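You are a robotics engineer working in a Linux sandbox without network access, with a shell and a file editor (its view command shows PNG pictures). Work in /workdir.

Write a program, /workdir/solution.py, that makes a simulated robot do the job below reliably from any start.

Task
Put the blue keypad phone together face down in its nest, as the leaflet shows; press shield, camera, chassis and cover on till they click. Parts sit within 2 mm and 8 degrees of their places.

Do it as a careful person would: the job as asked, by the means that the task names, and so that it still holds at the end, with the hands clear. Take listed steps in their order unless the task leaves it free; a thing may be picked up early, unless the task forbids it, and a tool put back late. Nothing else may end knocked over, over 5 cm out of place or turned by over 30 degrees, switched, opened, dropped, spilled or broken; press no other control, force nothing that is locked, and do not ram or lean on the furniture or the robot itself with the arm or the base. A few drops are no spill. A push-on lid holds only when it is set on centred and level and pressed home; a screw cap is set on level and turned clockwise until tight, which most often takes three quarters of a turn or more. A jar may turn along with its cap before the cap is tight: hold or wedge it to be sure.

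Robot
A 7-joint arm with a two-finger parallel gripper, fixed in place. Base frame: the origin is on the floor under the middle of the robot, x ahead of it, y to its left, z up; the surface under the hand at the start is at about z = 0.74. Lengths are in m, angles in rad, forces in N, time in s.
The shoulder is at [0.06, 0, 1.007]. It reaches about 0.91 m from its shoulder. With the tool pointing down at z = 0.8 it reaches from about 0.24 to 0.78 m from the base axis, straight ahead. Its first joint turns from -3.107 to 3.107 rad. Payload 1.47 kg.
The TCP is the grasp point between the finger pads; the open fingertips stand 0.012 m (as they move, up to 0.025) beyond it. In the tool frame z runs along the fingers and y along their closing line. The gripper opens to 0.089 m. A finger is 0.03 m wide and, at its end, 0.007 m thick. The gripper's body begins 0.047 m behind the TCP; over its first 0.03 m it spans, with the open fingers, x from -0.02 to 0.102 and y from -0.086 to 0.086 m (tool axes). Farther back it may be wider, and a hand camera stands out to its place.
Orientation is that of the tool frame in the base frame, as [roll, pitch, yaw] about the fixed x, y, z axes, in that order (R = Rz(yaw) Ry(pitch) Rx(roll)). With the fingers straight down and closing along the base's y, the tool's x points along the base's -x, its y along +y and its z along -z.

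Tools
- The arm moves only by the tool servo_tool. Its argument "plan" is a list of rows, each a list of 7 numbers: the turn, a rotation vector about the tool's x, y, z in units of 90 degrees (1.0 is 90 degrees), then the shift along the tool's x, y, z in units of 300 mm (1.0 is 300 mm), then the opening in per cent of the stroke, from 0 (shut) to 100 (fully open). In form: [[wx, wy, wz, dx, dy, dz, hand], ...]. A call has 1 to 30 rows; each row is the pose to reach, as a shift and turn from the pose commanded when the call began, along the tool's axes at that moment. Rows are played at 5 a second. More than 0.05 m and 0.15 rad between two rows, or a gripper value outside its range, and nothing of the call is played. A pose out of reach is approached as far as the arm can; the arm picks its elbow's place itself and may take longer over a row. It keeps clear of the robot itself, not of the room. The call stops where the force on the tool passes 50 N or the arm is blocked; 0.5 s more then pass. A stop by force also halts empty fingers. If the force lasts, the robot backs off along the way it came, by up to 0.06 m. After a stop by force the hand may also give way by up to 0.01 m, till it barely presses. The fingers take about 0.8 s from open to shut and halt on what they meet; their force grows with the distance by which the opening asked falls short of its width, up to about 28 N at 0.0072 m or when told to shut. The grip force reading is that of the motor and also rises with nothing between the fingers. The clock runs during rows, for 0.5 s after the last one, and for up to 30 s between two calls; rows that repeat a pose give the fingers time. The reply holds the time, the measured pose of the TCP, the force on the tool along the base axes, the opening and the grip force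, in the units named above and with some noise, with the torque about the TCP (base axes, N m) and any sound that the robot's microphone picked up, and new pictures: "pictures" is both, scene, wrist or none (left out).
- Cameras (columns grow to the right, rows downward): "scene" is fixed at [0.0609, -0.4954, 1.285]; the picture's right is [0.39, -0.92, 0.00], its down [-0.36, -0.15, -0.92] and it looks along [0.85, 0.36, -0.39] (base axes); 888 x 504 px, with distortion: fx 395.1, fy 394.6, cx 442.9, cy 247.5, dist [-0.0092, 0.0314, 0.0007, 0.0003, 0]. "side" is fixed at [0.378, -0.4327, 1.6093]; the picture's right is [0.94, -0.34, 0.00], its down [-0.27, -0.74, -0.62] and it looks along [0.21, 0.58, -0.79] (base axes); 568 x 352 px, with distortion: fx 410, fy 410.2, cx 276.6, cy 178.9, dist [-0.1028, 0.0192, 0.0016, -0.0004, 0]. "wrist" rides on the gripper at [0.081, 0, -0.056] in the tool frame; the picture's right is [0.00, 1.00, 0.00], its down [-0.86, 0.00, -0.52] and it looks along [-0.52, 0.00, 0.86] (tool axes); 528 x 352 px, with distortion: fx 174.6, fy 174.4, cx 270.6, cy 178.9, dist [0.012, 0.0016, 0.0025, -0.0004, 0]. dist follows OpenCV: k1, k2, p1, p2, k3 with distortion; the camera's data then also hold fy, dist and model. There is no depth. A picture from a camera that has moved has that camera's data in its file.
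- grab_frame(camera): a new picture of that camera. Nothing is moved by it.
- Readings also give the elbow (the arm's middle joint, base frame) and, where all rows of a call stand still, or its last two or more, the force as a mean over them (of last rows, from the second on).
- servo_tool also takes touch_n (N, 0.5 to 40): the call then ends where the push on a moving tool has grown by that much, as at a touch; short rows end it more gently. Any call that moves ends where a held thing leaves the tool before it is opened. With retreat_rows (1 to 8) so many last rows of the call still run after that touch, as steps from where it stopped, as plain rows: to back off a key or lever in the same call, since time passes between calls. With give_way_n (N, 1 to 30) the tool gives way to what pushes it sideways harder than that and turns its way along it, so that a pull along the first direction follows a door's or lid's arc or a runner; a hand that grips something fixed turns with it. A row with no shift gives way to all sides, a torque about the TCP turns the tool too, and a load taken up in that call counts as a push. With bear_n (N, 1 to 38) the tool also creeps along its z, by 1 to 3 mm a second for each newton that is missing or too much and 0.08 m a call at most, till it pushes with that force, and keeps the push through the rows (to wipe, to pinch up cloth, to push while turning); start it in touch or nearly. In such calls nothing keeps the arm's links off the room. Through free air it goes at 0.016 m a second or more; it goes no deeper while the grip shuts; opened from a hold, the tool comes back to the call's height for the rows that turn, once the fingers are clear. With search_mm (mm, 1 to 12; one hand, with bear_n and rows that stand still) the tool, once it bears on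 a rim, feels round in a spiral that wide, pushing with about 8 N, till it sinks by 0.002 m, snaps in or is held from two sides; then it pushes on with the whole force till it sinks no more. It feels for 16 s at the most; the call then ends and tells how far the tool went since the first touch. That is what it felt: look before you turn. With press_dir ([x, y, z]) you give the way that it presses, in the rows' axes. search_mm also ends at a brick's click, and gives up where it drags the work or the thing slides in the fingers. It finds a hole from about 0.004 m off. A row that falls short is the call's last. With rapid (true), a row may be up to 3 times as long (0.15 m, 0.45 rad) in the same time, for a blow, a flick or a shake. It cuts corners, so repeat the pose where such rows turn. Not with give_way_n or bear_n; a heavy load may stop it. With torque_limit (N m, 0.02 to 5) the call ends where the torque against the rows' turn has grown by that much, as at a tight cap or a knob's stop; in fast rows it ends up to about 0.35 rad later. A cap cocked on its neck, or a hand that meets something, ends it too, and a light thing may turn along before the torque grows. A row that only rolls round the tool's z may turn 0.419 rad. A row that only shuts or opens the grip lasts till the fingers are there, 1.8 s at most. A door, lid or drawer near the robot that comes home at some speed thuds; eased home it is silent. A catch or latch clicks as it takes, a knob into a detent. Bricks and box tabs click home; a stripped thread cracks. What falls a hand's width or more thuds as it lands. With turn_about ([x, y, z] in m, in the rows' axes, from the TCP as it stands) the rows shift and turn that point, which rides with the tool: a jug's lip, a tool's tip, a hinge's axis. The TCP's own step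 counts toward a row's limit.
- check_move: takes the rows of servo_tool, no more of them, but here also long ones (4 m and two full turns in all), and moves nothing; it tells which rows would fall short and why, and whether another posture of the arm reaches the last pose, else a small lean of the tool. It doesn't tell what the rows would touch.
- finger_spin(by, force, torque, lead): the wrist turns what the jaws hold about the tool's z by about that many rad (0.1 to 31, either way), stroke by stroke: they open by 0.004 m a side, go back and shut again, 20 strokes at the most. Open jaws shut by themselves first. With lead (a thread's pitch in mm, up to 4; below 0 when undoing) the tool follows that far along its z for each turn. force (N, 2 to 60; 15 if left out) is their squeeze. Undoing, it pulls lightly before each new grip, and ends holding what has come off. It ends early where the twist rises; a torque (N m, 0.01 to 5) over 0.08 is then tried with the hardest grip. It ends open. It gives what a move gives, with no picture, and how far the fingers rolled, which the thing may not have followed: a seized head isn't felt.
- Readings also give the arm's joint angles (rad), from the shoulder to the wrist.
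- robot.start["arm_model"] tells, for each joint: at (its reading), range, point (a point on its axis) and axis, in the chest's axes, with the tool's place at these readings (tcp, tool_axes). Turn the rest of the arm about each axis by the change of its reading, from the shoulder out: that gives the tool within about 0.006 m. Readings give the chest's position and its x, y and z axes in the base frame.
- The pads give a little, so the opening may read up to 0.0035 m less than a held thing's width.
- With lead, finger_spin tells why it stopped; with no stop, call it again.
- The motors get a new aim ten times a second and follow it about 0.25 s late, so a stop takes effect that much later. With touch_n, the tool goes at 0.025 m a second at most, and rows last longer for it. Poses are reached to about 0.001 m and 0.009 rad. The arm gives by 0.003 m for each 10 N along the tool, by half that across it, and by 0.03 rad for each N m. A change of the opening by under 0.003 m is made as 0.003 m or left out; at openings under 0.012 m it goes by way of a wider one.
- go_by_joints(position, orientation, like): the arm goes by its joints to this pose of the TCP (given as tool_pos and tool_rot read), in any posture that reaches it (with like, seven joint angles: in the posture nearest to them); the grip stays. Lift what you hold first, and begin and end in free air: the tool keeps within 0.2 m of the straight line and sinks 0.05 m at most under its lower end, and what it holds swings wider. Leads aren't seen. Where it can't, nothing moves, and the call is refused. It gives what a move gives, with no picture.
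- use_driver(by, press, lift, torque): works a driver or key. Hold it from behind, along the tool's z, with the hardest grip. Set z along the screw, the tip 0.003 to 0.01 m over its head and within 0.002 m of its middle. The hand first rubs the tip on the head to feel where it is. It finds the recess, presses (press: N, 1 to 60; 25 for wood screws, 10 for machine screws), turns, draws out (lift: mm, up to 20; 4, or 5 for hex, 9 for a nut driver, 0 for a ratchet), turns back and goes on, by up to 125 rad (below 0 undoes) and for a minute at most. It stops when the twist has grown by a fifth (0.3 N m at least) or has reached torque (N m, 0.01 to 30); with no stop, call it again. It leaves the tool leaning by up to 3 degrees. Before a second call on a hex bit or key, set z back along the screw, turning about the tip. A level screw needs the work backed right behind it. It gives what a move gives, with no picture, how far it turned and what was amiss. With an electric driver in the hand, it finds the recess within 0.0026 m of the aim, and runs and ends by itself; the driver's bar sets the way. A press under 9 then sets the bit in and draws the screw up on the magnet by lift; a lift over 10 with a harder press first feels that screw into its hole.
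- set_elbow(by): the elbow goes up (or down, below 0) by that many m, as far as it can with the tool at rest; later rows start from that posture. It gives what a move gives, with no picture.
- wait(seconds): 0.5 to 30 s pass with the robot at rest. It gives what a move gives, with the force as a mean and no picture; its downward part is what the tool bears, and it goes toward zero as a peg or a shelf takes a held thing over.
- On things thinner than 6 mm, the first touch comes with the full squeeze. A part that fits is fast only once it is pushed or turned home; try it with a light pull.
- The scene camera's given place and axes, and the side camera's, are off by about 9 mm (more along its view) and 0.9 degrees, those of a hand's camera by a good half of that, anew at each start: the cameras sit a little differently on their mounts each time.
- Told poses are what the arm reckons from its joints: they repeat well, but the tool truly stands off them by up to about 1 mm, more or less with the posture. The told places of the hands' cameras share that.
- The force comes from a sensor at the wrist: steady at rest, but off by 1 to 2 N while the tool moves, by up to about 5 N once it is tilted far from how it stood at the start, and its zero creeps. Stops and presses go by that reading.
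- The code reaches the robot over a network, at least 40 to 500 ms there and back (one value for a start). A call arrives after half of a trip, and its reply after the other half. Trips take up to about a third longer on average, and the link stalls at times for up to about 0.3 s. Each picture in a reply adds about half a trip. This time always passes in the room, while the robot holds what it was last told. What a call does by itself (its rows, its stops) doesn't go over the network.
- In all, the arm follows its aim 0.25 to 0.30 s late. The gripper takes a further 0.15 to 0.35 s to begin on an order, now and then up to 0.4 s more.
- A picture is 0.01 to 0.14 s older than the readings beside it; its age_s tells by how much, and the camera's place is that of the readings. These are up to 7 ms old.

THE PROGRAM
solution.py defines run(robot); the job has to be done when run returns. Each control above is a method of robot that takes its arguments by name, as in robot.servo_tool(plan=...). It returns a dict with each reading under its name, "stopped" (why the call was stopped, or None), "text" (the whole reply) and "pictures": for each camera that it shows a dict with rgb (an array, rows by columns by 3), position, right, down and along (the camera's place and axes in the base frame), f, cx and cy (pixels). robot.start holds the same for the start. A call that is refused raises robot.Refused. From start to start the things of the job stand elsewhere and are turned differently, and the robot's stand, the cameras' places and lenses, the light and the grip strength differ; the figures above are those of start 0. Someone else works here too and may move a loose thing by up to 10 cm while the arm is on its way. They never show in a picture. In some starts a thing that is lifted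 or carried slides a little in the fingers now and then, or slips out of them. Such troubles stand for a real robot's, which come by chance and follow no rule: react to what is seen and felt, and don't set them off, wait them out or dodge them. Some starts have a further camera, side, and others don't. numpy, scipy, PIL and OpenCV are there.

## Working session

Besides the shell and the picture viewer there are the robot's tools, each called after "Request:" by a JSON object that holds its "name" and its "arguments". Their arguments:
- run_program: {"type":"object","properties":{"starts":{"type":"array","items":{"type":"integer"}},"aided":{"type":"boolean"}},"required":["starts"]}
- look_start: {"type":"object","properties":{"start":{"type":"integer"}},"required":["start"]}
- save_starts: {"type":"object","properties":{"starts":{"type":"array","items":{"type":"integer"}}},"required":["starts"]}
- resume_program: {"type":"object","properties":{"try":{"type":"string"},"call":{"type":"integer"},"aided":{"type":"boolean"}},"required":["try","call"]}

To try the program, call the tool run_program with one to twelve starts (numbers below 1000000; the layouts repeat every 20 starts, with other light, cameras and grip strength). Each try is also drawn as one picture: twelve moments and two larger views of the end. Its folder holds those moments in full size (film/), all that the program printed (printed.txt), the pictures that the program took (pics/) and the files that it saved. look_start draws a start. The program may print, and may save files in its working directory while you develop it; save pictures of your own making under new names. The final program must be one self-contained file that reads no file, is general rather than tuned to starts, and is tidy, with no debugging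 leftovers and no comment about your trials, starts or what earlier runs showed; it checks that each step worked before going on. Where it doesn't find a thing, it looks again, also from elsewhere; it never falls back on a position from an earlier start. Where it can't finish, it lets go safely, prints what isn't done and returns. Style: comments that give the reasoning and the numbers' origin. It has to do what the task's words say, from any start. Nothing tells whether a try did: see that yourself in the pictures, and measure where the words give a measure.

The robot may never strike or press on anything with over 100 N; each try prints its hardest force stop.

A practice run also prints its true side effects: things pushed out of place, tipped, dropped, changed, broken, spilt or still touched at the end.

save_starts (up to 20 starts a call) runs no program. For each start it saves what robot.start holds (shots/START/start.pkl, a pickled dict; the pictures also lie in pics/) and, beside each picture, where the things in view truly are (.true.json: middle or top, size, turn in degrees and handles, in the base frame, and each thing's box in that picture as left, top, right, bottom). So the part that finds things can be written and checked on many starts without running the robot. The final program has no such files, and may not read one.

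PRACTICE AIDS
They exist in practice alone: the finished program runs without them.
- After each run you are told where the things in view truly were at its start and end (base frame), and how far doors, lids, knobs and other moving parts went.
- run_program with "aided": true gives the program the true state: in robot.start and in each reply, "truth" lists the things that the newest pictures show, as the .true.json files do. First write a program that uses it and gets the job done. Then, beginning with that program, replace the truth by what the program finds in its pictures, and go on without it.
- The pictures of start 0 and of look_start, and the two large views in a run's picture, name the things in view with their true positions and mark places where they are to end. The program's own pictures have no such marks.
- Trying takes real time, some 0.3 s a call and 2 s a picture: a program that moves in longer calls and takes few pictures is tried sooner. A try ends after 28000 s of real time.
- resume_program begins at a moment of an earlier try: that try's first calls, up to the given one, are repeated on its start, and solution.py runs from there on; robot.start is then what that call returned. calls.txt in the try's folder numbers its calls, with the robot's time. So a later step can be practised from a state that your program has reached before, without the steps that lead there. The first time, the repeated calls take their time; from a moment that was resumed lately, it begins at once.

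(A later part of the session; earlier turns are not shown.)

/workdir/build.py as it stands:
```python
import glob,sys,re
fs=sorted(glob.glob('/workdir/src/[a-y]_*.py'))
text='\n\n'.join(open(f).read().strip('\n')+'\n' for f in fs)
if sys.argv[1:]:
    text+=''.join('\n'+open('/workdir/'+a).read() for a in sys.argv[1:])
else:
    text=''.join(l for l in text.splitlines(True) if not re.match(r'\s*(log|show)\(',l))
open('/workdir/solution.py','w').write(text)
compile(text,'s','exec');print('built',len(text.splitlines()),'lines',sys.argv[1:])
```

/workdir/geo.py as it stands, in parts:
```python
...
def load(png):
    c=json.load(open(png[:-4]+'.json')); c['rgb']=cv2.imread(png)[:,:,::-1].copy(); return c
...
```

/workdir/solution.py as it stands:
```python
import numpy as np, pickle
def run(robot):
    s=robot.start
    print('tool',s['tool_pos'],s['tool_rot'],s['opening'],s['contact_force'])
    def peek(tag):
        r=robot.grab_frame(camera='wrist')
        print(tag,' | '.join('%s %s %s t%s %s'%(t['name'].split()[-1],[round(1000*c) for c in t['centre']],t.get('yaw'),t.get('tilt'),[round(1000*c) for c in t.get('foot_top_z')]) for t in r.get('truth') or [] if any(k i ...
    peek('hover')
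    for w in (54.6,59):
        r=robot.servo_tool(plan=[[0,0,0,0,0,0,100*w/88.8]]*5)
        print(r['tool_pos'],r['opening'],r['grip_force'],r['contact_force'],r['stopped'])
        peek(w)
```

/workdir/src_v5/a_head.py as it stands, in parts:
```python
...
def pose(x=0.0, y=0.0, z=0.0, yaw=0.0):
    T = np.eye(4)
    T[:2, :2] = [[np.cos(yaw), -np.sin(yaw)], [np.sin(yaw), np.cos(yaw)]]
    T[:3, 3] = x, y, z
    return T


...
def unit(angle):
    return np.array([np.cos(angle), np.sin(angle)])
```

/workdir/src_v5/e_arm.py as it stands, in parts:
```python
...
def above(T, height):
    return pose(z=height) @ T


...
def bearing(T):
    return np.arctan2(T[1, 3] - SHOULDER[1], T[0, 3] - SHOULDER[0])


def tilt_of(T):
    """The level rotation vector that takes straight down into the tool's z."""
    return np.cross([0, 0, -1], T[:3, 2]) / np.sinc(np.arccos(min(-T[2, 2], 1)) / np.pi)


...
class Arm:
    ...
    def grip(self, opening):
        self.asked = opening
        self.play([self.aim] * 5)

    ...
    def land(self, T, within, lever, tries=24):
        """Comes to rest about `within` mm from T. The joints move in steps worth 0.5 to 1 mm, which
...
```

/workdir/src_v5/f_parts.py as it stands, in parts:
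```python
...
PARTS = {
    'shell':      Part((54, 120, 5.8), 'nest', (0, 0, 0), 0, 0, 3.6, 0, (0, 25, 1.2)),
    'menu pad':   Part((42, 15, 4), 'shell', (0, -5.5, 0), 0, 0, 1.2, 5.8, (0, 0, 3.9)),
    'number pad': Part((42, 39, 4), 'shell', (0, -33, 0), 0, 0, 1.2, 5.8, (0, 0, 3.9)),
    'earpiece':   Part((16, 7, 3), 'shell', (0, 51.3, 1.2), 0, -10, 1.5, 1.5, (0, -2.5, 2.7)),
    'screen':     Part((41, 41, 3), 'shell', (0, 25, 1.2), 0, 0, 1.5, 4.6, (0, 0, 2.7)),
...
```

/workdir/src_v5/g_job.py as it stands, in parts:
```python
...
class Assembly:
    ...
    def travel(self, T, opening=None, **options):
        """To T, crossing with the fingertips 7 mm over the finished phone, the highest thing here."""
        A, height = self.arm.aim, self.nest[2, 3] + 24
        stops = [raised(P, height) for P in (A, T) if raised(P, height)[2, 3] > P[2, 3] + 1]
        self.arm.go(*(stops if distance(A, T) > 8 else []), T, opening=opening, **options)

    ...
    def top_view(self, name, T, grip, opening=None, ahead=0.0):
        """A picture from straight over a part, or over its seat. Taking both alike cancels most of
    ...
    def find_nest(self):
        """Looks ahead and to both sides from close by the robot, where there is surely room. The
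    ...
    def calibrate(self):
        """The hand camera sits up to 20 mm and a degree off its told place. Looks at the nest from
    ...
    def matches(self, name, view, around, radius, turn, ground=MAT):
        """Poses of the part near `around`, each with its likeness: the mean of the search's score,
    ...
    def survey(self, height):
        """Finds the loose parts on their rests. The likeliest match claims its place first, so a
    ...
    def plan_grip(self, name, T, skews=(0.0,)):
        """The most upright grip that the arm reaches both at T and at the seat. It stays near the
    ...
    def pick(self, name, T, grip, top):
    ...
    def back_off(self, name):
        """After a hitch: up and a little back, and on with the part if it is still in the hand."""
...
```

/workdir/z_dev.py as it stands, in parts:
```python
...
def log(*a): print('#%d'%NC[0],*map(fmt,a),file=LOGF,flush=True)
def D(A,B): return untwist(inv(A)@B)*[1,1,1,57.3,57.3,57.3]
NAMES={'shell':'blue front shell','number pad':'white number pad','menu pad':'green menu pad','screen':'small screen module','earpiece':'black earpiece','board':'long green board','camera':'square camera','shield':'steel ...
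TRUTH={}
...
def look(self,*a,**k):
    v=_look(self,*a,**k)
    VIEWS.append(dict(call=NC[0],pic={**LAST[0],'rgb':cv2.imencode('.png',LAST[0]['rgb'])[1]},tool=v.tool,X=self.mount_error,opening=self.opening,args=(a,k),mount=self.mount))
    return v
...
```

```bash
cd /workdir && grep -hE -B3 'left the tool; t|left the tool;' runs/018_start36/log.txt runs/018_start39/log.txt | grep -v Hitch | cut -c1-190 | head -30; grep -n "def grip_on" -A14 src_v3/f_parts.py; grep -nE "^ +'(shell|camera|chassis|cover|screen|SIM|board)'" src_v3/f_parts.py; grep -n "^# " src_v3/f_parts.py | head -20
```

```text
#228   located 0.85 0.85 [ 0.01  0.   -0.44 -0.   -0.    0.47] TRUE [521, 328] yaw -59.0 tilt 0 z [753, 758]
#233   gripped 9.10 18.40 [-0.4  0.4 -0.2] [-0.21 -0.3   0.28  0.05]
#234   in grip TRUE [521, 328] yaw -59.0 tilt 0 z [753, 758] [521.34 329.39 753.36 -59.78°]
#236 STOP stopped in row 5: the held thing left the tool; the commanded pose is now the measured one
--
#249   gripped 8.80 19.50 [-0.8  0.2  0. ] [-0.28 -0.32 -0.4  -0.18]
#250   in grip TRUE [553, 370] yaw -45.0 tilt 0 z [753, 758] [553.36 369.88 753.32 -45.63°]
#253   carried 0.85 0.78 [-0.    0.37 -0.    0.   -0.   -0.  ] 8.80 15.50 TRUE [464, 531] yaw -45.0 tilt 0 z [785, 789] [464.47 531.48 785.08 -45.14°]
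#254 STOP stopped in row 5: the held thing left the tool; the commanded pose is now the measured one
--
#360   gripped 9.50 18.80 [-0.7 -0.7  0.2] [-0.16 -0.35 -0.13 -0.15]
#361   in grip TRUE [627, 295] yaw -45.0 tilt 0 z [753, 757] [627.52 295.21 753.32 -45.45°]
#364   carried 0.81 0.80 [ 0.17 -0.06 -0.    0.   -0.    0.  ] 9.50 19.00 TRUE [444, 659] yaw -45.0 tilt 12 z [786, 792] [444.83 660.03 787.39 -45.43°]
#365 STOP stopped in row 9: the held thing left the tool; the commanded pose is now the measured one
--
#484   located 0.78 0.80 [-0.01 -0.04 -0.42 -0.   -0.   -0.01] TRUE [222, 623] yaw -61.0 tilt 0 z [753, 761]
#489   gripped 53.90 18.20 [-0.5 -1.1  0.7] [-0.18 -0.36  1.16 -0.18]
#490   in grip TRUE [222, 623] yaw -61.0 tilt 0 z [753, 761] [222.48 623.39 753.32 -60.99°]
#492 STOP stopped in row 12: the held thing left the tool; the commanded pose is now the measured one
--
#508   !! MOVED battery [377. 619. 756.   0.] -> [384. 610. 764.  76.]
#508   !! MOVED cover [313. 732. 756.   0.] -> [312. 734. 756.   0.]
#508   in grip TRUE [385, 561] yaw -49.0 tilt 3 z [746, 757] [385.26 560.35 745.58 -48.95°]
#509 STOP stopped in row 6: the held thing left the tool; the commanded pose is now the measured one
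47:def grip_on(name, lean, shift, skew=0.0):
48-    """A grip across the part. A leaning finger dips only its near corner, the toe; that goes 4 mm
49-    past the point to be held."""
50-    part = PARTS[name]
51-    heading = Q + part.turn + skew
52-    toe = 4.0 if lean else FINGER
53-    width = part.size[1 if part.turn else 0] / np.cos(skew) + 2 * toe * abs(np.tan(skew))
54-    held = pose(*(shift * unit(Q + part.turn)), part.tips)
55-    return Grip(held @ hand(heading, lean) @ pose(FINGER - toe, 0, -tip(width)), width)
56-
57-
58-def seated(name):
59-    """The drawing of a part with the dark gap that rings it in its seat."""
60-    w, h, _ = PARTS[name].size
61-    gap = rect(w + 1.6, h + 1.6, r=5 if name in ('motor', 'board') else 0)
17:    'shell':      Part((54, 120, 5.8), 'nest', (0, 0, 0), 0, 0, 0.3, 3.6, 0, (0, 25, 1.2)),
21:    'screen':     Part((41, 41, 3), 'shell', (0, 25, 1.2), 0, 0, -0.6, 1.5, 4.6, (0, 0, 2.7)),
22:    'board':      Part((48, 114, 1), 'shell', (0, 0, 4.2), 0, 0, -2.3, 1.6, 1.6, (0, -27, 1)),
23:    'camera':     Part((9, 9, 5), 'board', (0, 47.3, 1), 0, -8, 1.0, 1.4, 1.4, (0, 0, 4.2)),
27:    'SIM':        Part((25, 15, 1), 'board', (0, -9, 1), 0, 0, -2.3, 1.5, 1.5, (0, 0, 1.3)),
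29:    'chassis':    Part((54, 120, 7.5), 'shell', (0, 0, 3.6), 0, 0, 1.8, 4, 0, (0, 4, 4.5)),
31:    'cover':      Part((54, 120, 6), 'chassis', (0, 0, 5.4), 0, 0, 2.0, 4.5, 0, (0, 0, 6)),
2:# ---------------------------------------------------------------------------------------------
3:# The parts in the leaflet's order, and how to hold them
4:# ---------------------------------------------------------------------------------------------
8:# size: width, length and height.      seat: its place in its carrier's frame, clicked home.
9:# turn, shift: the hand's heading off the part's y, and its offset that way, which keep the fingers
10:#     off what already sits round the seat.
11:# tips: the fingertips' height over the part's foot. The pads end 1.5 mm short of the tips, so the
12:#     tips go about 3.5 mm down the part's side.
13:# rim, deck: how high over the seat its fence stands, and what lies under the fingers there.
14:# pat: where shut fingers meet this part and no other.
37:# Parts that look the same after a share of a turn are taken to have turned as little as may be.
```

```bash
cd /workdir && cat sl.py; python sl.py 019 | cut -c1-600;  python sl.py 018 | cut -c1-600
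```

```text
import re,sys
for run in sys.argv[1:]:
    print(run);name=None;o=[]
    for l in open(f'runs/{run}/log.txt'):
        m=re.search(r'INSTALL (.*) t=',l)
        if m:
            if o: print('  %-10s'%name,' '.join(o))
            name=m.group(1);o=[]
        m=re.search(r'(in grip|carried|before release).*TRUE \[(-?\d+), (-?\d+)\] yaw (\S+) tilt (\S+) z \[(\d+), (\d+)\] \[(\S+) (\S+) (\S+) (\S+)°',l)
        if m:
            x,y,yaw,tilt,z0,z1,X,Y,Z,W=map(float,m.groups()[1:]);o.append('%s(%.0f,%.0f,%.0f t%d)'%(m.group(1)[0],x-X,y-Y,z0-Z,tilt))
        m=re.search(r'gripped (\S+) (\S+)',l)
        if m:o.append('F%s'%m.group(2))
        m=re.search(r'carried .*\] (\S+) (\S+) TRUE',l)
        if m:o.append('F%s'%m.group(2))
        if 'STOP' in l: o.append('<<'+l.split()[0]+l.split('STOP stopped')[1][:30]+'>>')
    print('  %-10s'%name,' '.join(o))
019
018Traceback (most recent call last):
  File "/workdir/sl.py", line 4, in <module>
    for l in open(f'runs/{run}/log.txt'):
             ~~~~^^^^^^^^^^^^^^^^^^^^^^^
FileNotFoundError: [Errno 2] No such file or directory: 'runs/019/log.txt'
Traceback (most recent call last):
  File "/workdir/sl.py", line 4, in <module>
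    for l in open(f'runs/{run}/log.txt'):
             ~~~~^^^^^^^^^^^^^^^^^^^^^^^
FileNotFoundError: [Errno 2] No such file or directory: 'runs/018/log.txt'
```

```bash
cd /workdir && python sl.py 018_start36 019_start36 019_start39 | cut -c1-200
```

```text
018_start36
  shell      F18.40 i(1,-1,-0 t0) c(1,-0,-1 t0) F18.40 b(1,-0,-1 t0)
  menu pad   F13.30 i(0,-1,-0 t1) c(-0,-0,-1 t1) F12.70 b(0,-0,-1 t1)
  number pad F13.80 i(0,-1,-0 t0) c(0,-1,-0 t1) F12.90 b(0,-1,-1 t1)
  earpiece   F17.50 i(-0,-1,-0 t0) c(0,-1,-1 t0) F17.40 b(0,-1,-1 t0)
  screen     F18.50 i(-0,-1,-0 t0) c(1,-0,-1 t0) F18.50 b(0,-1,-1 t0)
  board      F18.30 i(1,-1,-0 t0) c(0,-1,-0 t0) F18.00 b(1,-0,0 t0)
  camera     F18.40 i(-0,-1,-0 t0) <<#236 in row 5: the held thing left>> F17.00 Fit F0.10 Fit F0.30 Fit F0.10 Fit
019_start36
  shell      F18.10 i(1,-1,-0 t0) c(0,-1,-1 t0) F17.60 b(1,-0,-1 t0)
  menu pad   F10.70 i(0,-1,-0 t0) c(0,-1,0 t0) F10.60 b(0,-0,-1 t0)
  number pad F10.80 i(-0,-1,-0 t0) c(-0,-1,-0 t0) F10.40 b(1,-1,-1 t1)
  earpiece   F18.20 i(0,-1,-0 t0) c(-0,-1,-1 t0) F17.80 b(0,-1,-0 t0)
  screen     F18.70 i(0,-1,-0 t0) c(1,-1,-1 t0) F18.30 b(0,-1,-1 t0)
  board      F17.80 i(1,-0,-0 t0) c(1,-1,-1 t0) F17.60 b(1,-1,-1 t0)
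  camera     F19.20 i(-0,-1,-0 t0) c(1,-1,-0 t0) F19.20 b(0,-0,-0 t0)
  shield     F17.60 i(-0,-1,-0 t0) c(1,-1,-1 t0) F18.20 b(1,-1,-0 t0)
  motor      F19.90 i(-1,-1,-0 t0) c(-0,-1,-1 t2) F20.20 b(0,-0,-0 t0)
  torch      F21.60 i(-0,-0,-0 t1) c(0,-1,-0 t1) F22.10 b(1,-0,-0 t1)
  SIM        F17.90 i(0,-1,-0 t0) c(0,-0,-1 t0) F17.80 b(-0,-1,-1 t0)
  speaker    F18.00 i(0,-1,-0 t0) c(1,-1,-0 t0) F18.30 b(0,-1,-1 t1)
  chassis    F17.70 i(0,-0,-0 t0) c(1,-1,-0 t0) F18.30 b(0,-1,-0 t0)
  battery    F18.60 i(1,-1,-0 t0) c(-0,-1,0 t0) F17.90 b(-0,-1,0 t0)
  cover      F18.00 i(1,-0,-0 t0) c(-0,-1,-1 t0) F18.70 b(-0,-1,-0 t0)
019_start39
  shell      F18.60 i(-1,-1,-0 t0) c(0,-0,-0 t0) F18.10 b(0,-1,-0 t0)
  menu pad   F7.60 i(-1,-0,-0 t0) c(-1,-0,-0 t0) F7.80 b(-1,-0,-0 t0)
  number pad F8.10 i(-1,-0,-0 t0) c(-1,-1,-1 t0) F7.70 b(-1,-1,0 t0)
  earpiece   F17.50 i(-1,-1,-0 t0) c(-1,0,-1 t0) F18.20 b(-0,-1,-1 t1)
  screen     F18.70 i(-1,0,-0 t0) c(-1,-1,-0 t0) F18.10 b(-1,-0,-1 t0)
  board      F18.30 i(-0,-0,-0 t0) c(-1,-0,-0 t0) F18.10 b(-0,-1,-1 t0)
  camera     F19.60 i(-2,0,-0 t0) c(-1,-0,-0 t0) F20.20 b(-0,-1,-0 t0)
  shield     F18.20 i(-1,-0,-0 t0) c(-1,-0,-1 t0) F18.10 b(-1,-1,-1 t0)
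  motor      F20.10 i(-1,0,-0 t0) c(-0,-1,-1 t11) F20.20 b(-1,-0,-1 t8)
  torch      F22.10 i(-1,1,-0 t0) c(-1,-0,-1 t7) F21.90 b(-0,0,-1 t7)
  SIM        F18.00 i(-1,-0,-0 t0) c(-1,-0,-0 t0) F18.40 b(-1,-1,-0 t0)
  speaker    F18.00 i(-1,-0,-0 t0) c(-1,-0,-0 t0) F18.30 b(-1,-1,-0 t0)
  chassis    F18.40 i(-0,-1,-0 t0) c(-1,-0,-0 t0) F18.30 b(-1,-0,-0 t0)
  battery    F18.20 i(-1,-1,-0 t0) c(-1,-0,0 t0) F17.90 b(-0,-1,-0 t0)
  cover      F18.00 i(-0,-0,-0 t0) c(-1,-0,-0 t0) F18.00 b(-1,-0,-0 t0)
```

```bash
cd /workdir && cat > x_drop.py <<'E'
def drop_run(self):
    self.find_nest(); self.calibrate()
    self.spots = dict.fromkeys(PARTS, self.nest @ pose(0, -150, REST)); self.survey(42)
    arm=self.arm
    for name,n in (('screen',24),('number pad',12),('speaker',12),('SIM',12),('battery',12),('shield',12)):
        self.seat=T0=self.spots[name]; grip=self.plan_grip(name,T0); T=T0; pred=None
        for k in range(n+1):
            try:
                top=self.top_view(name,T,grip,PARTS[name].size[0]+14)
                like,_,T=max(self.matches(name,top,T,14,0.4),key=lambda m:m[0],default=(0,0,T))
                if pred is not None: log('DROP',name.replace(' ',''),var,like,*D(pred,T)[[0,1,5]],op,gf)
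                if like<0.5 or k==n: break
                self.pick(name,T,grip,top)
                goal=above(T0,9)@inv(self.load.held)
                self.travel(goal); arm.land(goal,0.7,5); pred=arm.tool@self.load.held
                var=(0.6,1.5,3,5)[k%4]
                arm.grip(grip.width+var); op,gf=arm.opening-grip.width,arm.reply['grip_force']
                if var<5: arm.grip(grip.width+5)
                self.load=None; T=T0
                arm.go(above(arm.aim,8),step=3)
            except Hitch as why:
                log('hitch',name,why); self.load=None; self.back_off(name); break
Assembly.run=drop_run
show=lambda *a:None
Arm.look=_look
E
python build.py z_dev.py x_drop.py
```

```text
built 1355 lines ['z_dev.py', 'x_drop.py']
```

Request:
{"name": "run_program", "arguments": {"starts": [78,71,36,62], "aided": true}}

```text
start 78: the program ran to its end; ended at 2056 s after 1182 calls; force stops 0; side effects: none; picture: runs/026_start78/film.png
truly, at the start (base frame, m): blue front shell middle [0.586, 0.149, 0.756], turned -93.0 degrees; white number pad middle [0.681, -0.125, 0.755], turned -75.0 degrees; green menu pad middle [0.518, -0.096, 0.755], turned -75.0 degrees; long green board middle [0.595, 0.324, 0.754], turned -93.0 degrees; small screen module middle [0.661, -0.053, 0.754], turned -75.0 degrees; black earpiece middle [0.587, -0.074, 0.754], turned -75.0 degrees; white torch module middle [0.615, -0.177, 0.755], turned -75.0 degrees; coin motor middle [0.628, -0.227, 0.755], turned -75.0 degrees; ringer speaker middle [0.537, -0.168, 0.755], turned -75.0 degrees; yellow sim card middle [0.555, -0.238, 0.753], turned -75.0 degrees; small grey battery middle [0.719, 0.15, 0.756], turned -93.0 degrees; steel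 board shield middle [0.7, -0.199, 0.755], turned -75.0 degrees; square camera middle [0.601, -0.125, 0.755], turned -75.0 degrees; rear chassis middle [0.59, 0.236, 0.757], turned -93.0 degrees; blue battery cover middle [0.725, 0.28, 0.756], turned -3.0 degrees; housing rest middle [0.645, 0.234, 0.746], turned -93.0 degrees
truly, at the end (base frame, m): blue front shell middle [0.586, 0.149, 0.756], turned -93.0 degrees; white number pad middle [0.68, -0.126, 0.755], turned -75.0 degrees; green menu pad middle [0.518, -0.096, 0.755], turned -75.0 degrees; long green board middle [0.595, 0.324, 0.754], turned -93.0 degrees; small screen module middle [0.662, -0.053, 0.754], turned -75.0 degrees; black earpiece middle [0.587, -0.074, 0.754], turned -75.0 degrees; white torch module middle [0.614, -0.177, 0.755], turned -75.0 degrees; coin motor middle [0.628, -0.227, 0.755], turned -75.0 degrees; ringer speaker middle [0.539, -0.164, 0.755], turned -72.0 degrees; yellow sim card middle [0.554, -0.237, 0.753], turned -77.0 degrees; small grey battery middle [0.719, 0.149, 0.756], turned -93.0 degrees; steel board shield middle [0.698, -0.2, 0.755], turned -76.0 degrees; square camera middle [0.601, -0.125, 0.755], turned -75.0 degrees; rear chassis middle [0.59, 0.236, 0.757], turned -93.0 degrees; blue battery cover middle [0.725, 0.28, 0.756], turned -3.0 degrees; module rest middle [0.612, -0.148, 0.746], turned -75.0 degrees

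start 71: the program ran to its end; ended at 2063 s after 1191 calls; force stops 0; side effects: none; picture: runs/026_start71/film.png
truly, at the start (base frame, m): blue front shell middle [0.507, 0.085, 0.756], turned -94.0 degrees; white number pad middle [0.651, -0.228, 0.755], turned -87.0 degrees; green menu pad middle [0.497, -0.166, 0.755], turned -87.0 degrees; long green board middle [0.52, 0.26, 0.754], turned -94.0 degrees; small screen module middle [0.647, -0.153, 0.754], turned -87.0 degrees; white torch module middle [0.576, -0.265, 0.755], turned -87.0 degrees; ringer speaker middle [0.502, -0.241, 0.755], turned -87.0 degrees; yellow sim card middle [0.506, -0.313, 0.753], turned -87.0 degrees; small grey battery middle [0.641, 0.084, 0.756], turned -94.0 degrees; steel board shield middle [0.656, -0.304, 0.755], turned -87.0 degrees; square camera middle [0.573, -0.212, 0.755], turned -87.0 degrees; rear chassis middle [0.514, 0.173, 0.757], turned -94.0 degrees; blue battery cover middle [0.65, 0.213, 0.756], turned -4.0 degrees; housing rest middle [0.569, 0.169, 0.746], turned -94.0 degrees
truly, at the end (base frame, m): blue front shell middle [0.507, 0.085, 0.756], turned -94.0 degrees; white number pad middle [0.651, -0.227, 0.755], turned -86.0 degrees; green menu pad middle [0.497, -0.166, 0.755], turned -87.0 degrees; long green board middle [0.52, 0.26, 0.754], turned -94.0 degrees; small screen module middle [0.646, -0.152, 0.754], turned -87.0 degrees; black earpiece middle [0.57, -0.159, 0.754], turned -87.0 degrees; white torch module middle [0.576, -0.265, 0.755], turned -87.0 degrees; coin motor middle [0.579, -0.317, 0.755], turned -87.0 degrees; ringer speaker middle [0.501, -0.241, 0.755], turned -97.0 degrees; yellow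 sim card middle [0.506, -0.313, 0.753], turned -89.0 degrees; small grey battery middle [0.64, 0.082, 0.756], turned -93.0 degrees; steel board shield middle [0.655, -0.304, 0.755], turned -88.0 degrees; square camera middle [0.573, -0.212, 0.755], turned -87.0 degrees; rear chassis middle [0.514, 0.173, 0.757], turned -94.0 degrees; blue battery cover middle [0.65, 0.213, 0.756], turned -4.0 degrees; module rest middle [0.58, -0.237, 0.746], turned -87.0 degrees

start 36: the program ran to its end; ended at 2083 s after 1188 calls; force stops 0; side effects: none; picture: runs/026_start36/film.png
truly, at the start (base frame, m): blue front shell middle [0.307, 0.593, 0.756], turned -40.0 degrees; white number pad middle [0.597, 0.351, 0.755], turned -59.0 degrees; green menu pad middle [0.433, 0.334, 0.755], turned -59.0 degrees; long green board middle [0.173, 0.707, 0.754], turned -40.0 degrees; small screen module middle [0.559, 0.415, 0.754], turned -59.0 degrees; black earpiece middle [0.494, 0.374, 0.754], turned -59.0 degrees; white torch module middle [0.549, 0.283, 0.755], turned -59.0 degrees; coin motor middle [0.575, 0.238, 0.755], turned -59.0 degrees; ringer speaker middle [0.472, 0.269, 0.755], turned -59.0 degrees; yellow sim card middle [0.509, 0.208, 0.753], turned -59.0 degrees; small grey battery middle [0.387, 0.7, 0.756], turned -40.0 degrees; steel board shield middle [0.637, 0.285, 0.755], turned -59.0 degrees; square camera middle [0.521, 0.328, 0.755], turned -59.0 degrees; rear chassis middle [0.24, 0.65, 0.757], turned -40.0 degrees; blue battery cover middle [0.288, 0.784, 0.756], turned 50.0 degrees; housing rest middle [0.275, 0.692, 0.746], turned -40.0 degrees
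truly, at the end (base frame, m): blue front shell middle [0.307, 0.593, 0.756], turned -40.0 degrees; white number pad middle [0.597, 0.351, 0.755], turned -59.0 degrees; green menu pad middle [0.433, 0.334, 0.755], turned -59.0 degrees; long green board middle [0.173, 0.707, 0.754], turned -40.0 degrees; small screen module middle [0.559, 0.415, 0.754], turned -59.0 degrees; black earpiece middle [0.494, 0.374, 0.754], turned -59.0 degrees; white torch module middle [0.548, 0.283, 0.755], turned -59.0 degrees; coin motor middle [0.575, 0.238, 0.755], turned -59.0 degrees; ringer speaker middle [0.476, 0.271, 0.755], turned -50.0 degrees; yellow sim card middle [0.508, 0.207, 0.753], turned -58.0 degrees; small grey battery middle [0.386, 0.699, 0.756], turned -41.0 degrees; steel board shield middle [0.637, 0.284, 0.755], turned -60.0 degrees; square camera middle [0.521, 0.328, 0.755], turned -59.0 degrees; rear chassis middle [0.24, 0.65, 0.757], turned -40.0 degrees; blue battery cover middle [0.288, 0.784, 0.756], turned 50.0 degrees; module rest middle [0.538, 0.31, 0.746], turned -59.0 degrees

start 62: the program ran to its end; ended at 1793 s after 1163 calls; force stops 0; side effects: none; picture: runs/026_start62/film.png
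truly, at the start (base frame, m): blue front shell middle [0.5, 0.221, 0.756], turned -81.0 degrees; white number pad middle [0.707, -0.095, 0.755], turned -78.0 degrees; green menu pad middle [0.546, -0.057, 0.755], turned -78.0 degrees; long green board middle [0.473, 0.395, 0.754], turned -81.0 degrees; small screen module middle [0.692, -0.021, 0.754], turned -78.0 degrees; ringer speaker middle [0.561, -0.13, 0.755], turned -78.0 degrees; yellow sim card middle [0.576, -0.201, 0.753], turned -78.0 degrees; small grey battery middle [0.63, 0.249, 0.756], turned -81.0 degrees; steel board shield middle [0.723, -0.17, 0.755], turned -78.0 degrees; rear chassis middle [0.486, 0.308, 0.757], turned -81.0 degrees; blue battery cover middle [0.61, 0.377, 0.756], turned 9.0 degrees; ribbed rest middle [0.659, -0.403, 0.745], turned -90.0 degrees
truly, at the end (base frame, m): blue front shell middle [0.5, 0.221, 0.756], turned -81.0 degrees; white number pad middle [0.707, -0.095, 0.755], turned -78.0 degrees; green menu pad middle [0.546, -0.057, 0.755], turned -78.0 degrees; long green board middle [0.473, 0.395, 0.754], turned -81.0 degrees; small screen module middle [0.692, -0.021, 0.754], turned -78.0 degrees; black earpiece middle [0.617, -0.039, 0.754], turned -78.0 degrees; white torch module middle [0.639, -0.143, 0.755], turned -78.0 degrees; coin motor middle [0.649, -0.194, 0.755], turned -78.0 degrees; ringer speaker middle [0.562, -0.132, 0.755], turned -80.0 degrees; yellow sim card middle [0.574, -0.201, 0.753], turned -80.0 degrees; small grey battery middle [0.63, 0.249, 0.756], turned -81.0 degrees; steel board shield middle [0.723, -0.17, 0.755], turned -79.0 degrees; square camera middle [0.628, -0.091, 0.755], turned -78.0 degrees; rear chassis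 middle [0.486, 0.308, 0.757], turned -81.0 degrees; blue battery cover middle [0.61, 0.377, 0.756], turned 9.0 degrees; module rest middle [0.638, -0.114, 0.746], turned -78.0 degrees
```

```bash
cd /workdir && cat > dr.py <<'E'
import glob,sys,numpy as np
from collections import defaultdict
A=defaultdict(list)
for f in sorted(glob.glob(f'runs/{sys.argv[1]}*/log.txt')):
    for l in open(f):
        if 'DROP' in l:
            w=l.split();A[w[2],w[3]].append([float(x) for x in w[4:]])
        if 'hitch' in l or 'STOP' in l: print(f,l[:120].strip())
for k,v in sorted(A.items()):
    v=np.array(v);print('%-10s %-5s n=%2d'%(*k,len(v)),'x %5.2f±%.2f y %5.2f±%.2f yaw %5.1f±%.1f'%(v[:,1].mean(),v[:,1].std(),v[:,2].mean(),v[:,2].std(),v[:,3].mean(),v[:,3].std()),'max %.1f %.1f %.1f'%tuple(np.abs(v[:,1:4]).max(0)),'gap %.1f..%.1f'%(v[:,4].min(),v[:,4].max()))
E
python dr.py 026; grep -h "before\|in grip" runs/026_start36/log.txt | awk '{print $9}' | sort | uniq -c | sort -rn | head -8
```

```text
SIM        0.60  n=12 x -0.04±0.74 y -0.18±0.69 yaw  -0.2±0.5 max 1.7 1.6 1.1 gap 0.1..1.0
SIM        1.50  n=12 x -0.13±0.33 y  0.31±0.73 yaw  -1.0±1.1 max 0.8 1.8 3.5 gap 0.8..2.4
SIM        3     n=12 x -0.33±0.43 y  0.16±0.31 yaw  -0.6±1.1 max 1.5 0.6 2.7 gap 2.9..3.1
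SIM        5     n=12 x -0.22±0.52 y -0.01±0.47 yaw  -1.1±1.1 max 1.1 1.2 2.7 gap 4.9..5.1
battery    0.60  n=12 x  0.00±0.58 y  0.11±0.31 yaw  -0.1±0.4 max 1.0 0.6 0.9 gap -0.2..1.0
battery    1.50  n=12 x  0.07±0.44 y -0.45±0.59 yaw  -0.2±0.2 max 1.0 1.5 0.6 gap 1.1..2.1
battery    3     n=12 x -0.46±0.99 y -0.13±0.65 yaw   0.1±1.0 max 3.1 1.6 2.6 gap 2.7..3.2
battery    5     n=12 x  0.04±0.93 y -0.36±0.69 yaw   0.3±0.9 max 1.6 1.9 2.5 gap 4.7..5.3
numberpad  0.60  n=12 x  0.05±0.48 y  0.02±0.34 yaw  -0.0±0.6 max 1.5 0.8 0.9 gap -0.2..0.6
numberpad  1.50  n=12 x -0.19±0.24 y -0.00±0.29 yaw  -0.1±0.7 max 0.6 0.5 1.2 gap 1.1..2.4
numberpad  3     n=12 x -0.06±0.25 y -0.08±0.39 yaw   0.1±0.8 max 0.5 1.2 2.0 gap 3.2..3.3
numberpad  5     n=12 x -0.04±0.28 y  0.13±0.35 yaw  -0.4±0.6 max 0.7 1.1 1.5 gap 5.1..5.3
screen     0.60  n=24 x -0.06±0.34 y  0.14±0.54 yaw   0.2±1.0 max 0.7 1.3 3.4 gap 0.0..1.1
screen     1.50  n=24 x -0.10±0.29 y  0.06±0.33 yaw   0.1±0.8 max 0.6 1.2 2.0 gap 0.8..2.3
screen     3     n=24 x -0.06±0.66 y -0.04±0.48 yaw   0.1±0.7 max 2.3 1.5 2.2 gap 2.9..3.1
screen     5     n=24 x -0.08±0.45 y  0.01±0.43 yaw  -0.1±0.8 max 1.3 1.0 2.0 gap 4.9..5.1
shield     0.60  n=12 x -0.13±0.45 y -0.22±0.97 yaw  -0.0±1.2 max 0.9 2.2 2.9 gap -0.1..1.3
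shield     1.50  n=12 x -0.11±0.38 y  0.04±0.62 yaw  -0.3±0.9 max 0.7 1.6 1.8 gap 1.9..2.0
shield     3     n=12 x -0.14±0.36 y  0.14±0.53 yaw  -0.6±0.9 max 0.9 1.4 1.8 gap 2.7..2.9
shield     5     n=12 x  0.02±0.53 y  0.05±0.84 yaw   0.0±0.9 max 1.2 2.0 2.0 gap 4.7..5.0
speaker    0.60  n=12 x -0.01±0.97 y -0.05±0.85 yaw  -0.3±1.0 max 1.9 1.4 2.5 gap 0.8..1.2
speaker    1.50  n=12 x  0.41±0.93 y -0.02±0.51 yaw   0.0±0.9 max 2.3 0.9 2.4 gap 1.1..2.0
speaker    3     n=12 x -0.20±0.97 y -0.04±0.80 yaw   0.2±0.6 max 2.0 2.5 1.3 gap 2.7..2.8
speaker    5     n=12 x -0.10±1.12 y  0.50±1.79 yaw  -0.1±3.7 max 2.7 5.2 9.1 gap 4.7..5.0
     84 tilt
```

```bash
cd /workdir; sed -n 17,31p src_v3/f_parts.py | cut -c1-90; cat > x_depth.py <<'E'
def depth_run(self):
    global DEPTH
    self.find_nest(); self.calibrate()
    self.spots = dict.fromkeys(PARTS, self.nest @ pose(0, -150, REST)); self.survey(42)
    arm=self.arm
    for name,ds in (('camera',(1.5,.5,-.5,-1.5)),('motor',(1.5,.5,-.5,-1.5)),('torch',(1.5,.5,-.5,-1.5)),('earpiece',(2,1,0)),('speaker',(1,0,-1)),('shield',(2,1,0)),('screen',(2,1,0)),('SIM',(3,2.2,1.6)),
                    ('menu pad',(0,-1,-1.8)),('number pad',(0,-1,-1.8)),('battery',(1,0,-1,-2)),('chassis',(1,0,-1,-2)),('cover',(1,0,-1,-2)),('board',(3,2.2,1.6))):
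        self.seat=T=self.spots[name]; pred=None
        for d in ds+(None,):
            try:
                DEPTH=ds[-1] if d is None else d
                grip=self.plan_grip(name,T)
                if grip is None: break
                top=self.top_view(name,T,grip,min(STROKE,PARTS[name].size[0]+14))
                like,_,T=max(self.matches(name,top,T,14,0.4),key=lambda m:m[0],default=(0,0,T))
                if pred is not None: log('   after',like,D(pred,T)[[0,1,5]])
                if like<0.5 or d is None: break
                self.pick(name,T,grip,top); f0=arm.reply['grip_force']
                goal=above(self.seat,0.4)@inv(self.load.held)
                away=pose(*(-150*unit(bearing(goal)+0.8)),25)@goal@pose(yaw=0.5)
                self.travel(away,step=20)
                self.travel(above(goal,4),step=20); arm.land(goal,0.4,5)
                v=arm.look(grip.width,0.5); pred=v.tool@self.load.held
                t=TRUTH[NAMES[name]]
                log('DEPTH',name.replace(' ',''),d,'lean %.2f'%np.linalg.norm(tilt_of(goal)),'F',f0,arm.reply['grip_force'],'tilt',t.get('tilt'),'z',round(1000*t['foot_top_z'][0]-pred[2,3],1),'xy',(np.array(t['centre'][:2])*1000-pred[:2,3]).round(1))
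                arm.grip(grip.width+1.5); arm.grip(grip.width+5)
                self.load=None
                arm.go(above(arm.aim,8),step=3)
            except Hitch as why:
                log('hitch',name,d,why); self.load=None; self.back_off(name); break
Assembly.run=depth_run
show=lambda *a:None
Arm.look=_look
E
python build.py z_dev.py x_depth.py
```

```text
    'shell':      Part((54, 120, 5.8), 'nest', (0, 0, 0), 0, 0, 0.3, 3.6, 0, (0, 25, 1.2))
    'menu pad':   Part((42, 15, 4), 'shell', (0, -5.5, 0), 0, 0, 0.3, 1.2, 5.8, (0, 0, 3.9
    'number pad': Part((42, 39, 4), 'shell', (0, -33, 0), 0, 0, 0.3, 1.2, 5.8, (0, 0, 3.9)
    'earpiece':   Part((16, 7, 3), 'shell', (0, 51.3, 1.2), 0, -10, -0.6, 1.5, 1.5, (0, -2
    'screen':     Part((41, 41, 3), 'shell', (0, 25, 1.2), 0, 0, -0.6, 1.5, 4.6, (0, 0, 2.
    'board':      Part((48, 114, 1), 'shell', (0, 0, 4.2), 0, 0, -2.3, 1.6, 1.6, (0, -27, 
    'camera':     Part((9, 9, 5), 'board', (0, 47.3, 1), 0, -8, 1.0, 1.4, 1.4, (0, 0, 4.2)
    'shield':     Part((30, 16, 3), 'board', (0, 27.2, 1), 0, 0, -0.4, 1.4, 1.4, (0, 0, 3)
    'motor':      Part((10, 10, 4), 'board', (-15.1, 47.3, 1), -Q, -7, 0.4, 1.4, 3, (-10, 
    'torch':      Part((10, 8, 5), 'board', (15.1, 47.3, 1), Q, -7, 0.8, 1.4, 3, (10, 0, 4
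    'SIM':        Part((25, 15, 1), 'board', (0, -9, 1), 0, 0, -2.3, 1.5, 1.5, (0, 0, 1.3)
    'speaker':    Part((22, 15, 4), 'board', (0, -46.3, 1), 0, 0, 0.4, 1.4, 1.4, (0, 0, 4.
    'chassis':    Part((54, 120, 7.5), 'shell', (0, 0, 3.6), 0, 0, 1.8, 4, 0, (0, 4, 4.5))
    'battery':    Part((34, 50, 5), 'chassis', (0, -9.2, 4.9), 0, 0, 1.3, 2.7, 2.7, (0, 0,
    'cover':      Part((54, 120, 6), 'chassis', (0, 0, 5.4), 0, 0, 2.0, 4.5, 0, (0, 0, 6))
built 1363 lines ['z_dev.py', 'x_depth.py']
```

Request:
{"name": "run_program", "arguments": {"starts": [36,39,63], "aided": true}}

```text
start 36: the program ran to its end; ended at 1383 s after 711 calls; force stops 0; side effects: none; picture: runs/027_start36/film.png
truly, at the start (base frame, m): blue front shell middle [0.307, 0.593, 0.756], turned -40.0 degrees; white number pad middle [0.597, 0.351, 0.755], turned -59.0 degrees; green menu pad middle [0.433, 0.334, 0.755], turned -59.0 degrees; long green board middle [0.173, 0.707, 0.754], turned -40.0 degrees; small screen module middle [0.559, 0.415, 0.754], turned -59.0 degrees; black earpiece middle [0.494, 0.374, 0.754], turned -59.0 degrees; white torch module middle [0.549, 0.283, 0.755], turned -59.0 degrees; coin motor middle [0.575, 0.238, 0.755], turned -59.0 degrees; ringer speaker middle [0.472, 0.269, 0.755], turned -59.0 degrees; yellow sim card middle [0.509, 0.208, 0.753], turned -59.0 degrees; small grey battery middle [0.387, 0.7, 0.756], turned -40.0 degrees; steel board shield middle [0.637, 0.285, 0.755], turned -59.0 degrees; square camera middle [0.521, 0.328, 0.755], turned -59.0 degrees; rear chassis middle [0.24, 0.65, 0.757], turned -40.0 degrees; blue battery cover middle [0.288, 0.784, 0.756], turned 50.0 degrees; housing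 rest middle [0.275, 0.692, 0.746], turned -40.0 degrees
truly, at the end (base frame, m): blue front shell middle [0.307, 0.594, 0.756], turned -41.0 degrees; white number pad middle [0.603, 0.343, 0.755], turned -64.0 degrees; green menu pad middle [0.433, 0.334, 0.755], turned -59.0 degrees; long green board middle [0.172, 0.708, 0.754], turned -41.0 degrees; small screen module middle [0.553, 0.32, 0.747], turned -86.0 degrees; black earpiece middle [0.495, 0.374, 0.754], turned -59.0 degrees; white torch module middle [0.549, 0.283, 0.755], turned -58.0 degrees; coin motor middle [0.574, 0.238, 0.755], turned -57.0 degrees; ringer speaker middle [0.472, 0.27, 0.755], turned -59.0 degrees; yellow sim card middle [0.485, 0.145, 0.74], turned -14.0 degrees; small grey battery middle [0.387, 0.7, 0.756], turned -41.0 degrees; steel board shield middle [0.638, 0.285, 0.755], turned -59.0 degrees; square camera middle [0.522, 0.328, 0.755], turned -61.0 degrees; rear chassis middle [0.28, 0.581, 0.762], turned -56.0 degrees; blue battery cover middle [0.288, 0.784, 0.756], turned 50.0 degrees; housing rest middle [0.275, 0.692, 0.746], turned -40.0 degrees

start 39: the program ran to its end; ended at 1482 s after 816 calls; force stops 0; side effects: none; picture: runs/027_start39/film.png
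truly, at the start (base frame, m): blue front shell middle [0.265, 0.547, 0.756], turned -61.0 degrees; white number pad middle [0.621, 0.41, 0.755], turned -45.0 degrees; green menu pad middle [0.466, 0.353, 0.755], turned -45.0 degrees; long green board middle [0.179, 0.7, 0.754], turned -61.0 degrees; small screen module middle [0.568, 0.463, 0.754], turned -45.0 degrees; black earpiece middle [0.515, 0.407, 0.754], turned -45.0 degrees; white torch module middle [0.59, 0.332, 0.755], turned -45.0 degrees; coin motor middle [0.627, 0.296, 0.755], turned -45.0 degrees; ringer speaker middle [0.519, 0.3, 0.755], turned -45.0 degrees; yellow sim card middle [0.57, 0.25, 0.753], turned -45.0 degrees; small grey battery middle [0.377, 0.619, 0.756], turned -61.0 degrees; steel board shield middle [0.676, 0.356, 0.755], turned -45.0 degrees; square camera middle [0.552, 0.37, 0.755], turned -45.0 degrees; rear chassis middle [0.222, 0.623, 0.757], turned -61.0 degrees; blue battery cover middle [0.313, 0.732, 0.756], turned 29.0 degrees; housing rest middle [0.27, 0.65, 0.746], turned -61.0 degrees
truly, at the end (base frame, m): blue front shell middle [0.265, 0.547, 0.756], turned -61.0 degrees; white number pad middle [0.607, 0.318, 0.752], turned -55.0 degrees; green menu pad middle [0.459, 0.36, 0.755], turned -45.0 degrees; long green board middle [0.254, 0.594, 0.762], turned -84.0 degrees; small screen module middle [0.569, 0.462, 0.754], turned -45.0 degrees; black earpiece middle [0.515, 0.407, 0.754], turned -45.0 degrees; white torch module middle [0.546, 0.352, 0.748], turned -102.0 degrees; coin motor middle [0.627, 0.297, 0.755], turned -44.0 degrees; ringer speaker middle [0.428, 0.273, 0.742], turned -76.0 degrees; yellow sim card middle [0.57, 0.249,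 0.753], turned -45.0 degrees; small grey battery middle [0.377, 0.619, 0.756], turned -60.0 degrees; steel board shield middle [0.676, 0.355, 0.755], turned -45.0 degrees; square camera middle [0.553, 0.37, 0.755], turned -45.0 degrees; rear chassis middle [0.222, 0.623, 0.757], turned -61.0 degrees; blue battery cover middle [0.313, 0.733, 0.756], turned 29.0 degrees; housing rest middle [0.27, 0.65, 0.746], turned -61.0 degrees

start 63: the program ran to its end; ended at 1629 s after 875 calls; force stops 0; side effects: none; picture: runs/027_start63/film.png
truly, at the start (base frame, m): blue front shell middle [0.583, 0.22, 0.756], turned -90.0 degrees; white number pad middle [0.729, -0.087, 0.755], turned -77.0 degrees; green menu pad middle [0.567, -0.053, 0.755], turned -77.0 degrees; long green board middle [0.583, 0.396, 0.754], turned -90.0 degrees; small screen module middle [0.712, -0.014, 0.754], turned -77.0 degrees; black earpiece middle [0.637, -0.033, 0.754], turned -77.0 degrees; white torch module middle [0.661, -0.136, 0.755], turned -77.0 degrees; coin motor middle [0.673, -0.187, 0.755], turned -77.0 degrees; ringer speaker middle [0.584, -0.126, 0.755], turned -77.0 degrees; yellow sim card middle [0.6, -0.196, 0.753], turned -77.0 degrees; small grey battery middle [0.716, 0.228, 0.756], turned -90.0 degrees; steel board shield middle [0.746, -0.162, 0.755], turned -77.0 degrees; square camera middle [0.649, -0.085, 0.755], turned -77.0 degrees; rear chassis middle [0.583, 0.308, 0.757], turned -90.0 degrees; blue battery cover middle [0.716, 0.358, 0.756], turned 0.0 degrees; module rest middle [0.66, -0.108, 0.746], turned -77.0 degrees
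truly, at the end (base frame, m): blue front shell middle [0.583, 0.22, 0.756], turned -90.0 degrees; white number pad middle [0.73, -0.088, 0.755], turned -77.0 degrees; green menu pad middle [0.567, -0.052, 0.755], turned -77.0 degrees; long green board middle [0.583, 0.397, 0.754], turned -90.0 degrees; small screen module middle [0.712, -0.015, 0.754], turned -77.0 degrees; black earpiece middle [0.637, -0.033, 0.754], turned -76.0 degrees; white torch module middle [0.694, -0.149, 0.748], turned -164.0 degrees; coin motor middle [0.674, -0.187, 0.755], turned -76.0 degrees; ringer speaker middle [0.584, -0.126, 0.755], turned -77.0 degrees; yellow sim card middle [0.6, -0.196, 0.753], turned -76.0 degrees; small grey battery middle [0.716, 0.228, 0.756], turned -90.0 degrees; steel board shield middle [0.747, -0.162, 0.755], turned -77.0 degrees; square camera middle [0.65, -0.085, 0.755], turned -76.0 degrees; rear chassis middle [0.583, 0.308, 0.757], turned -90.0 degrees; blue battery cover middle [0.715, 0.358, 0.756], turned 0.0 degrees; housing rest middle [0.638, 0.308, 0.746], turned -90.0 degrees
```

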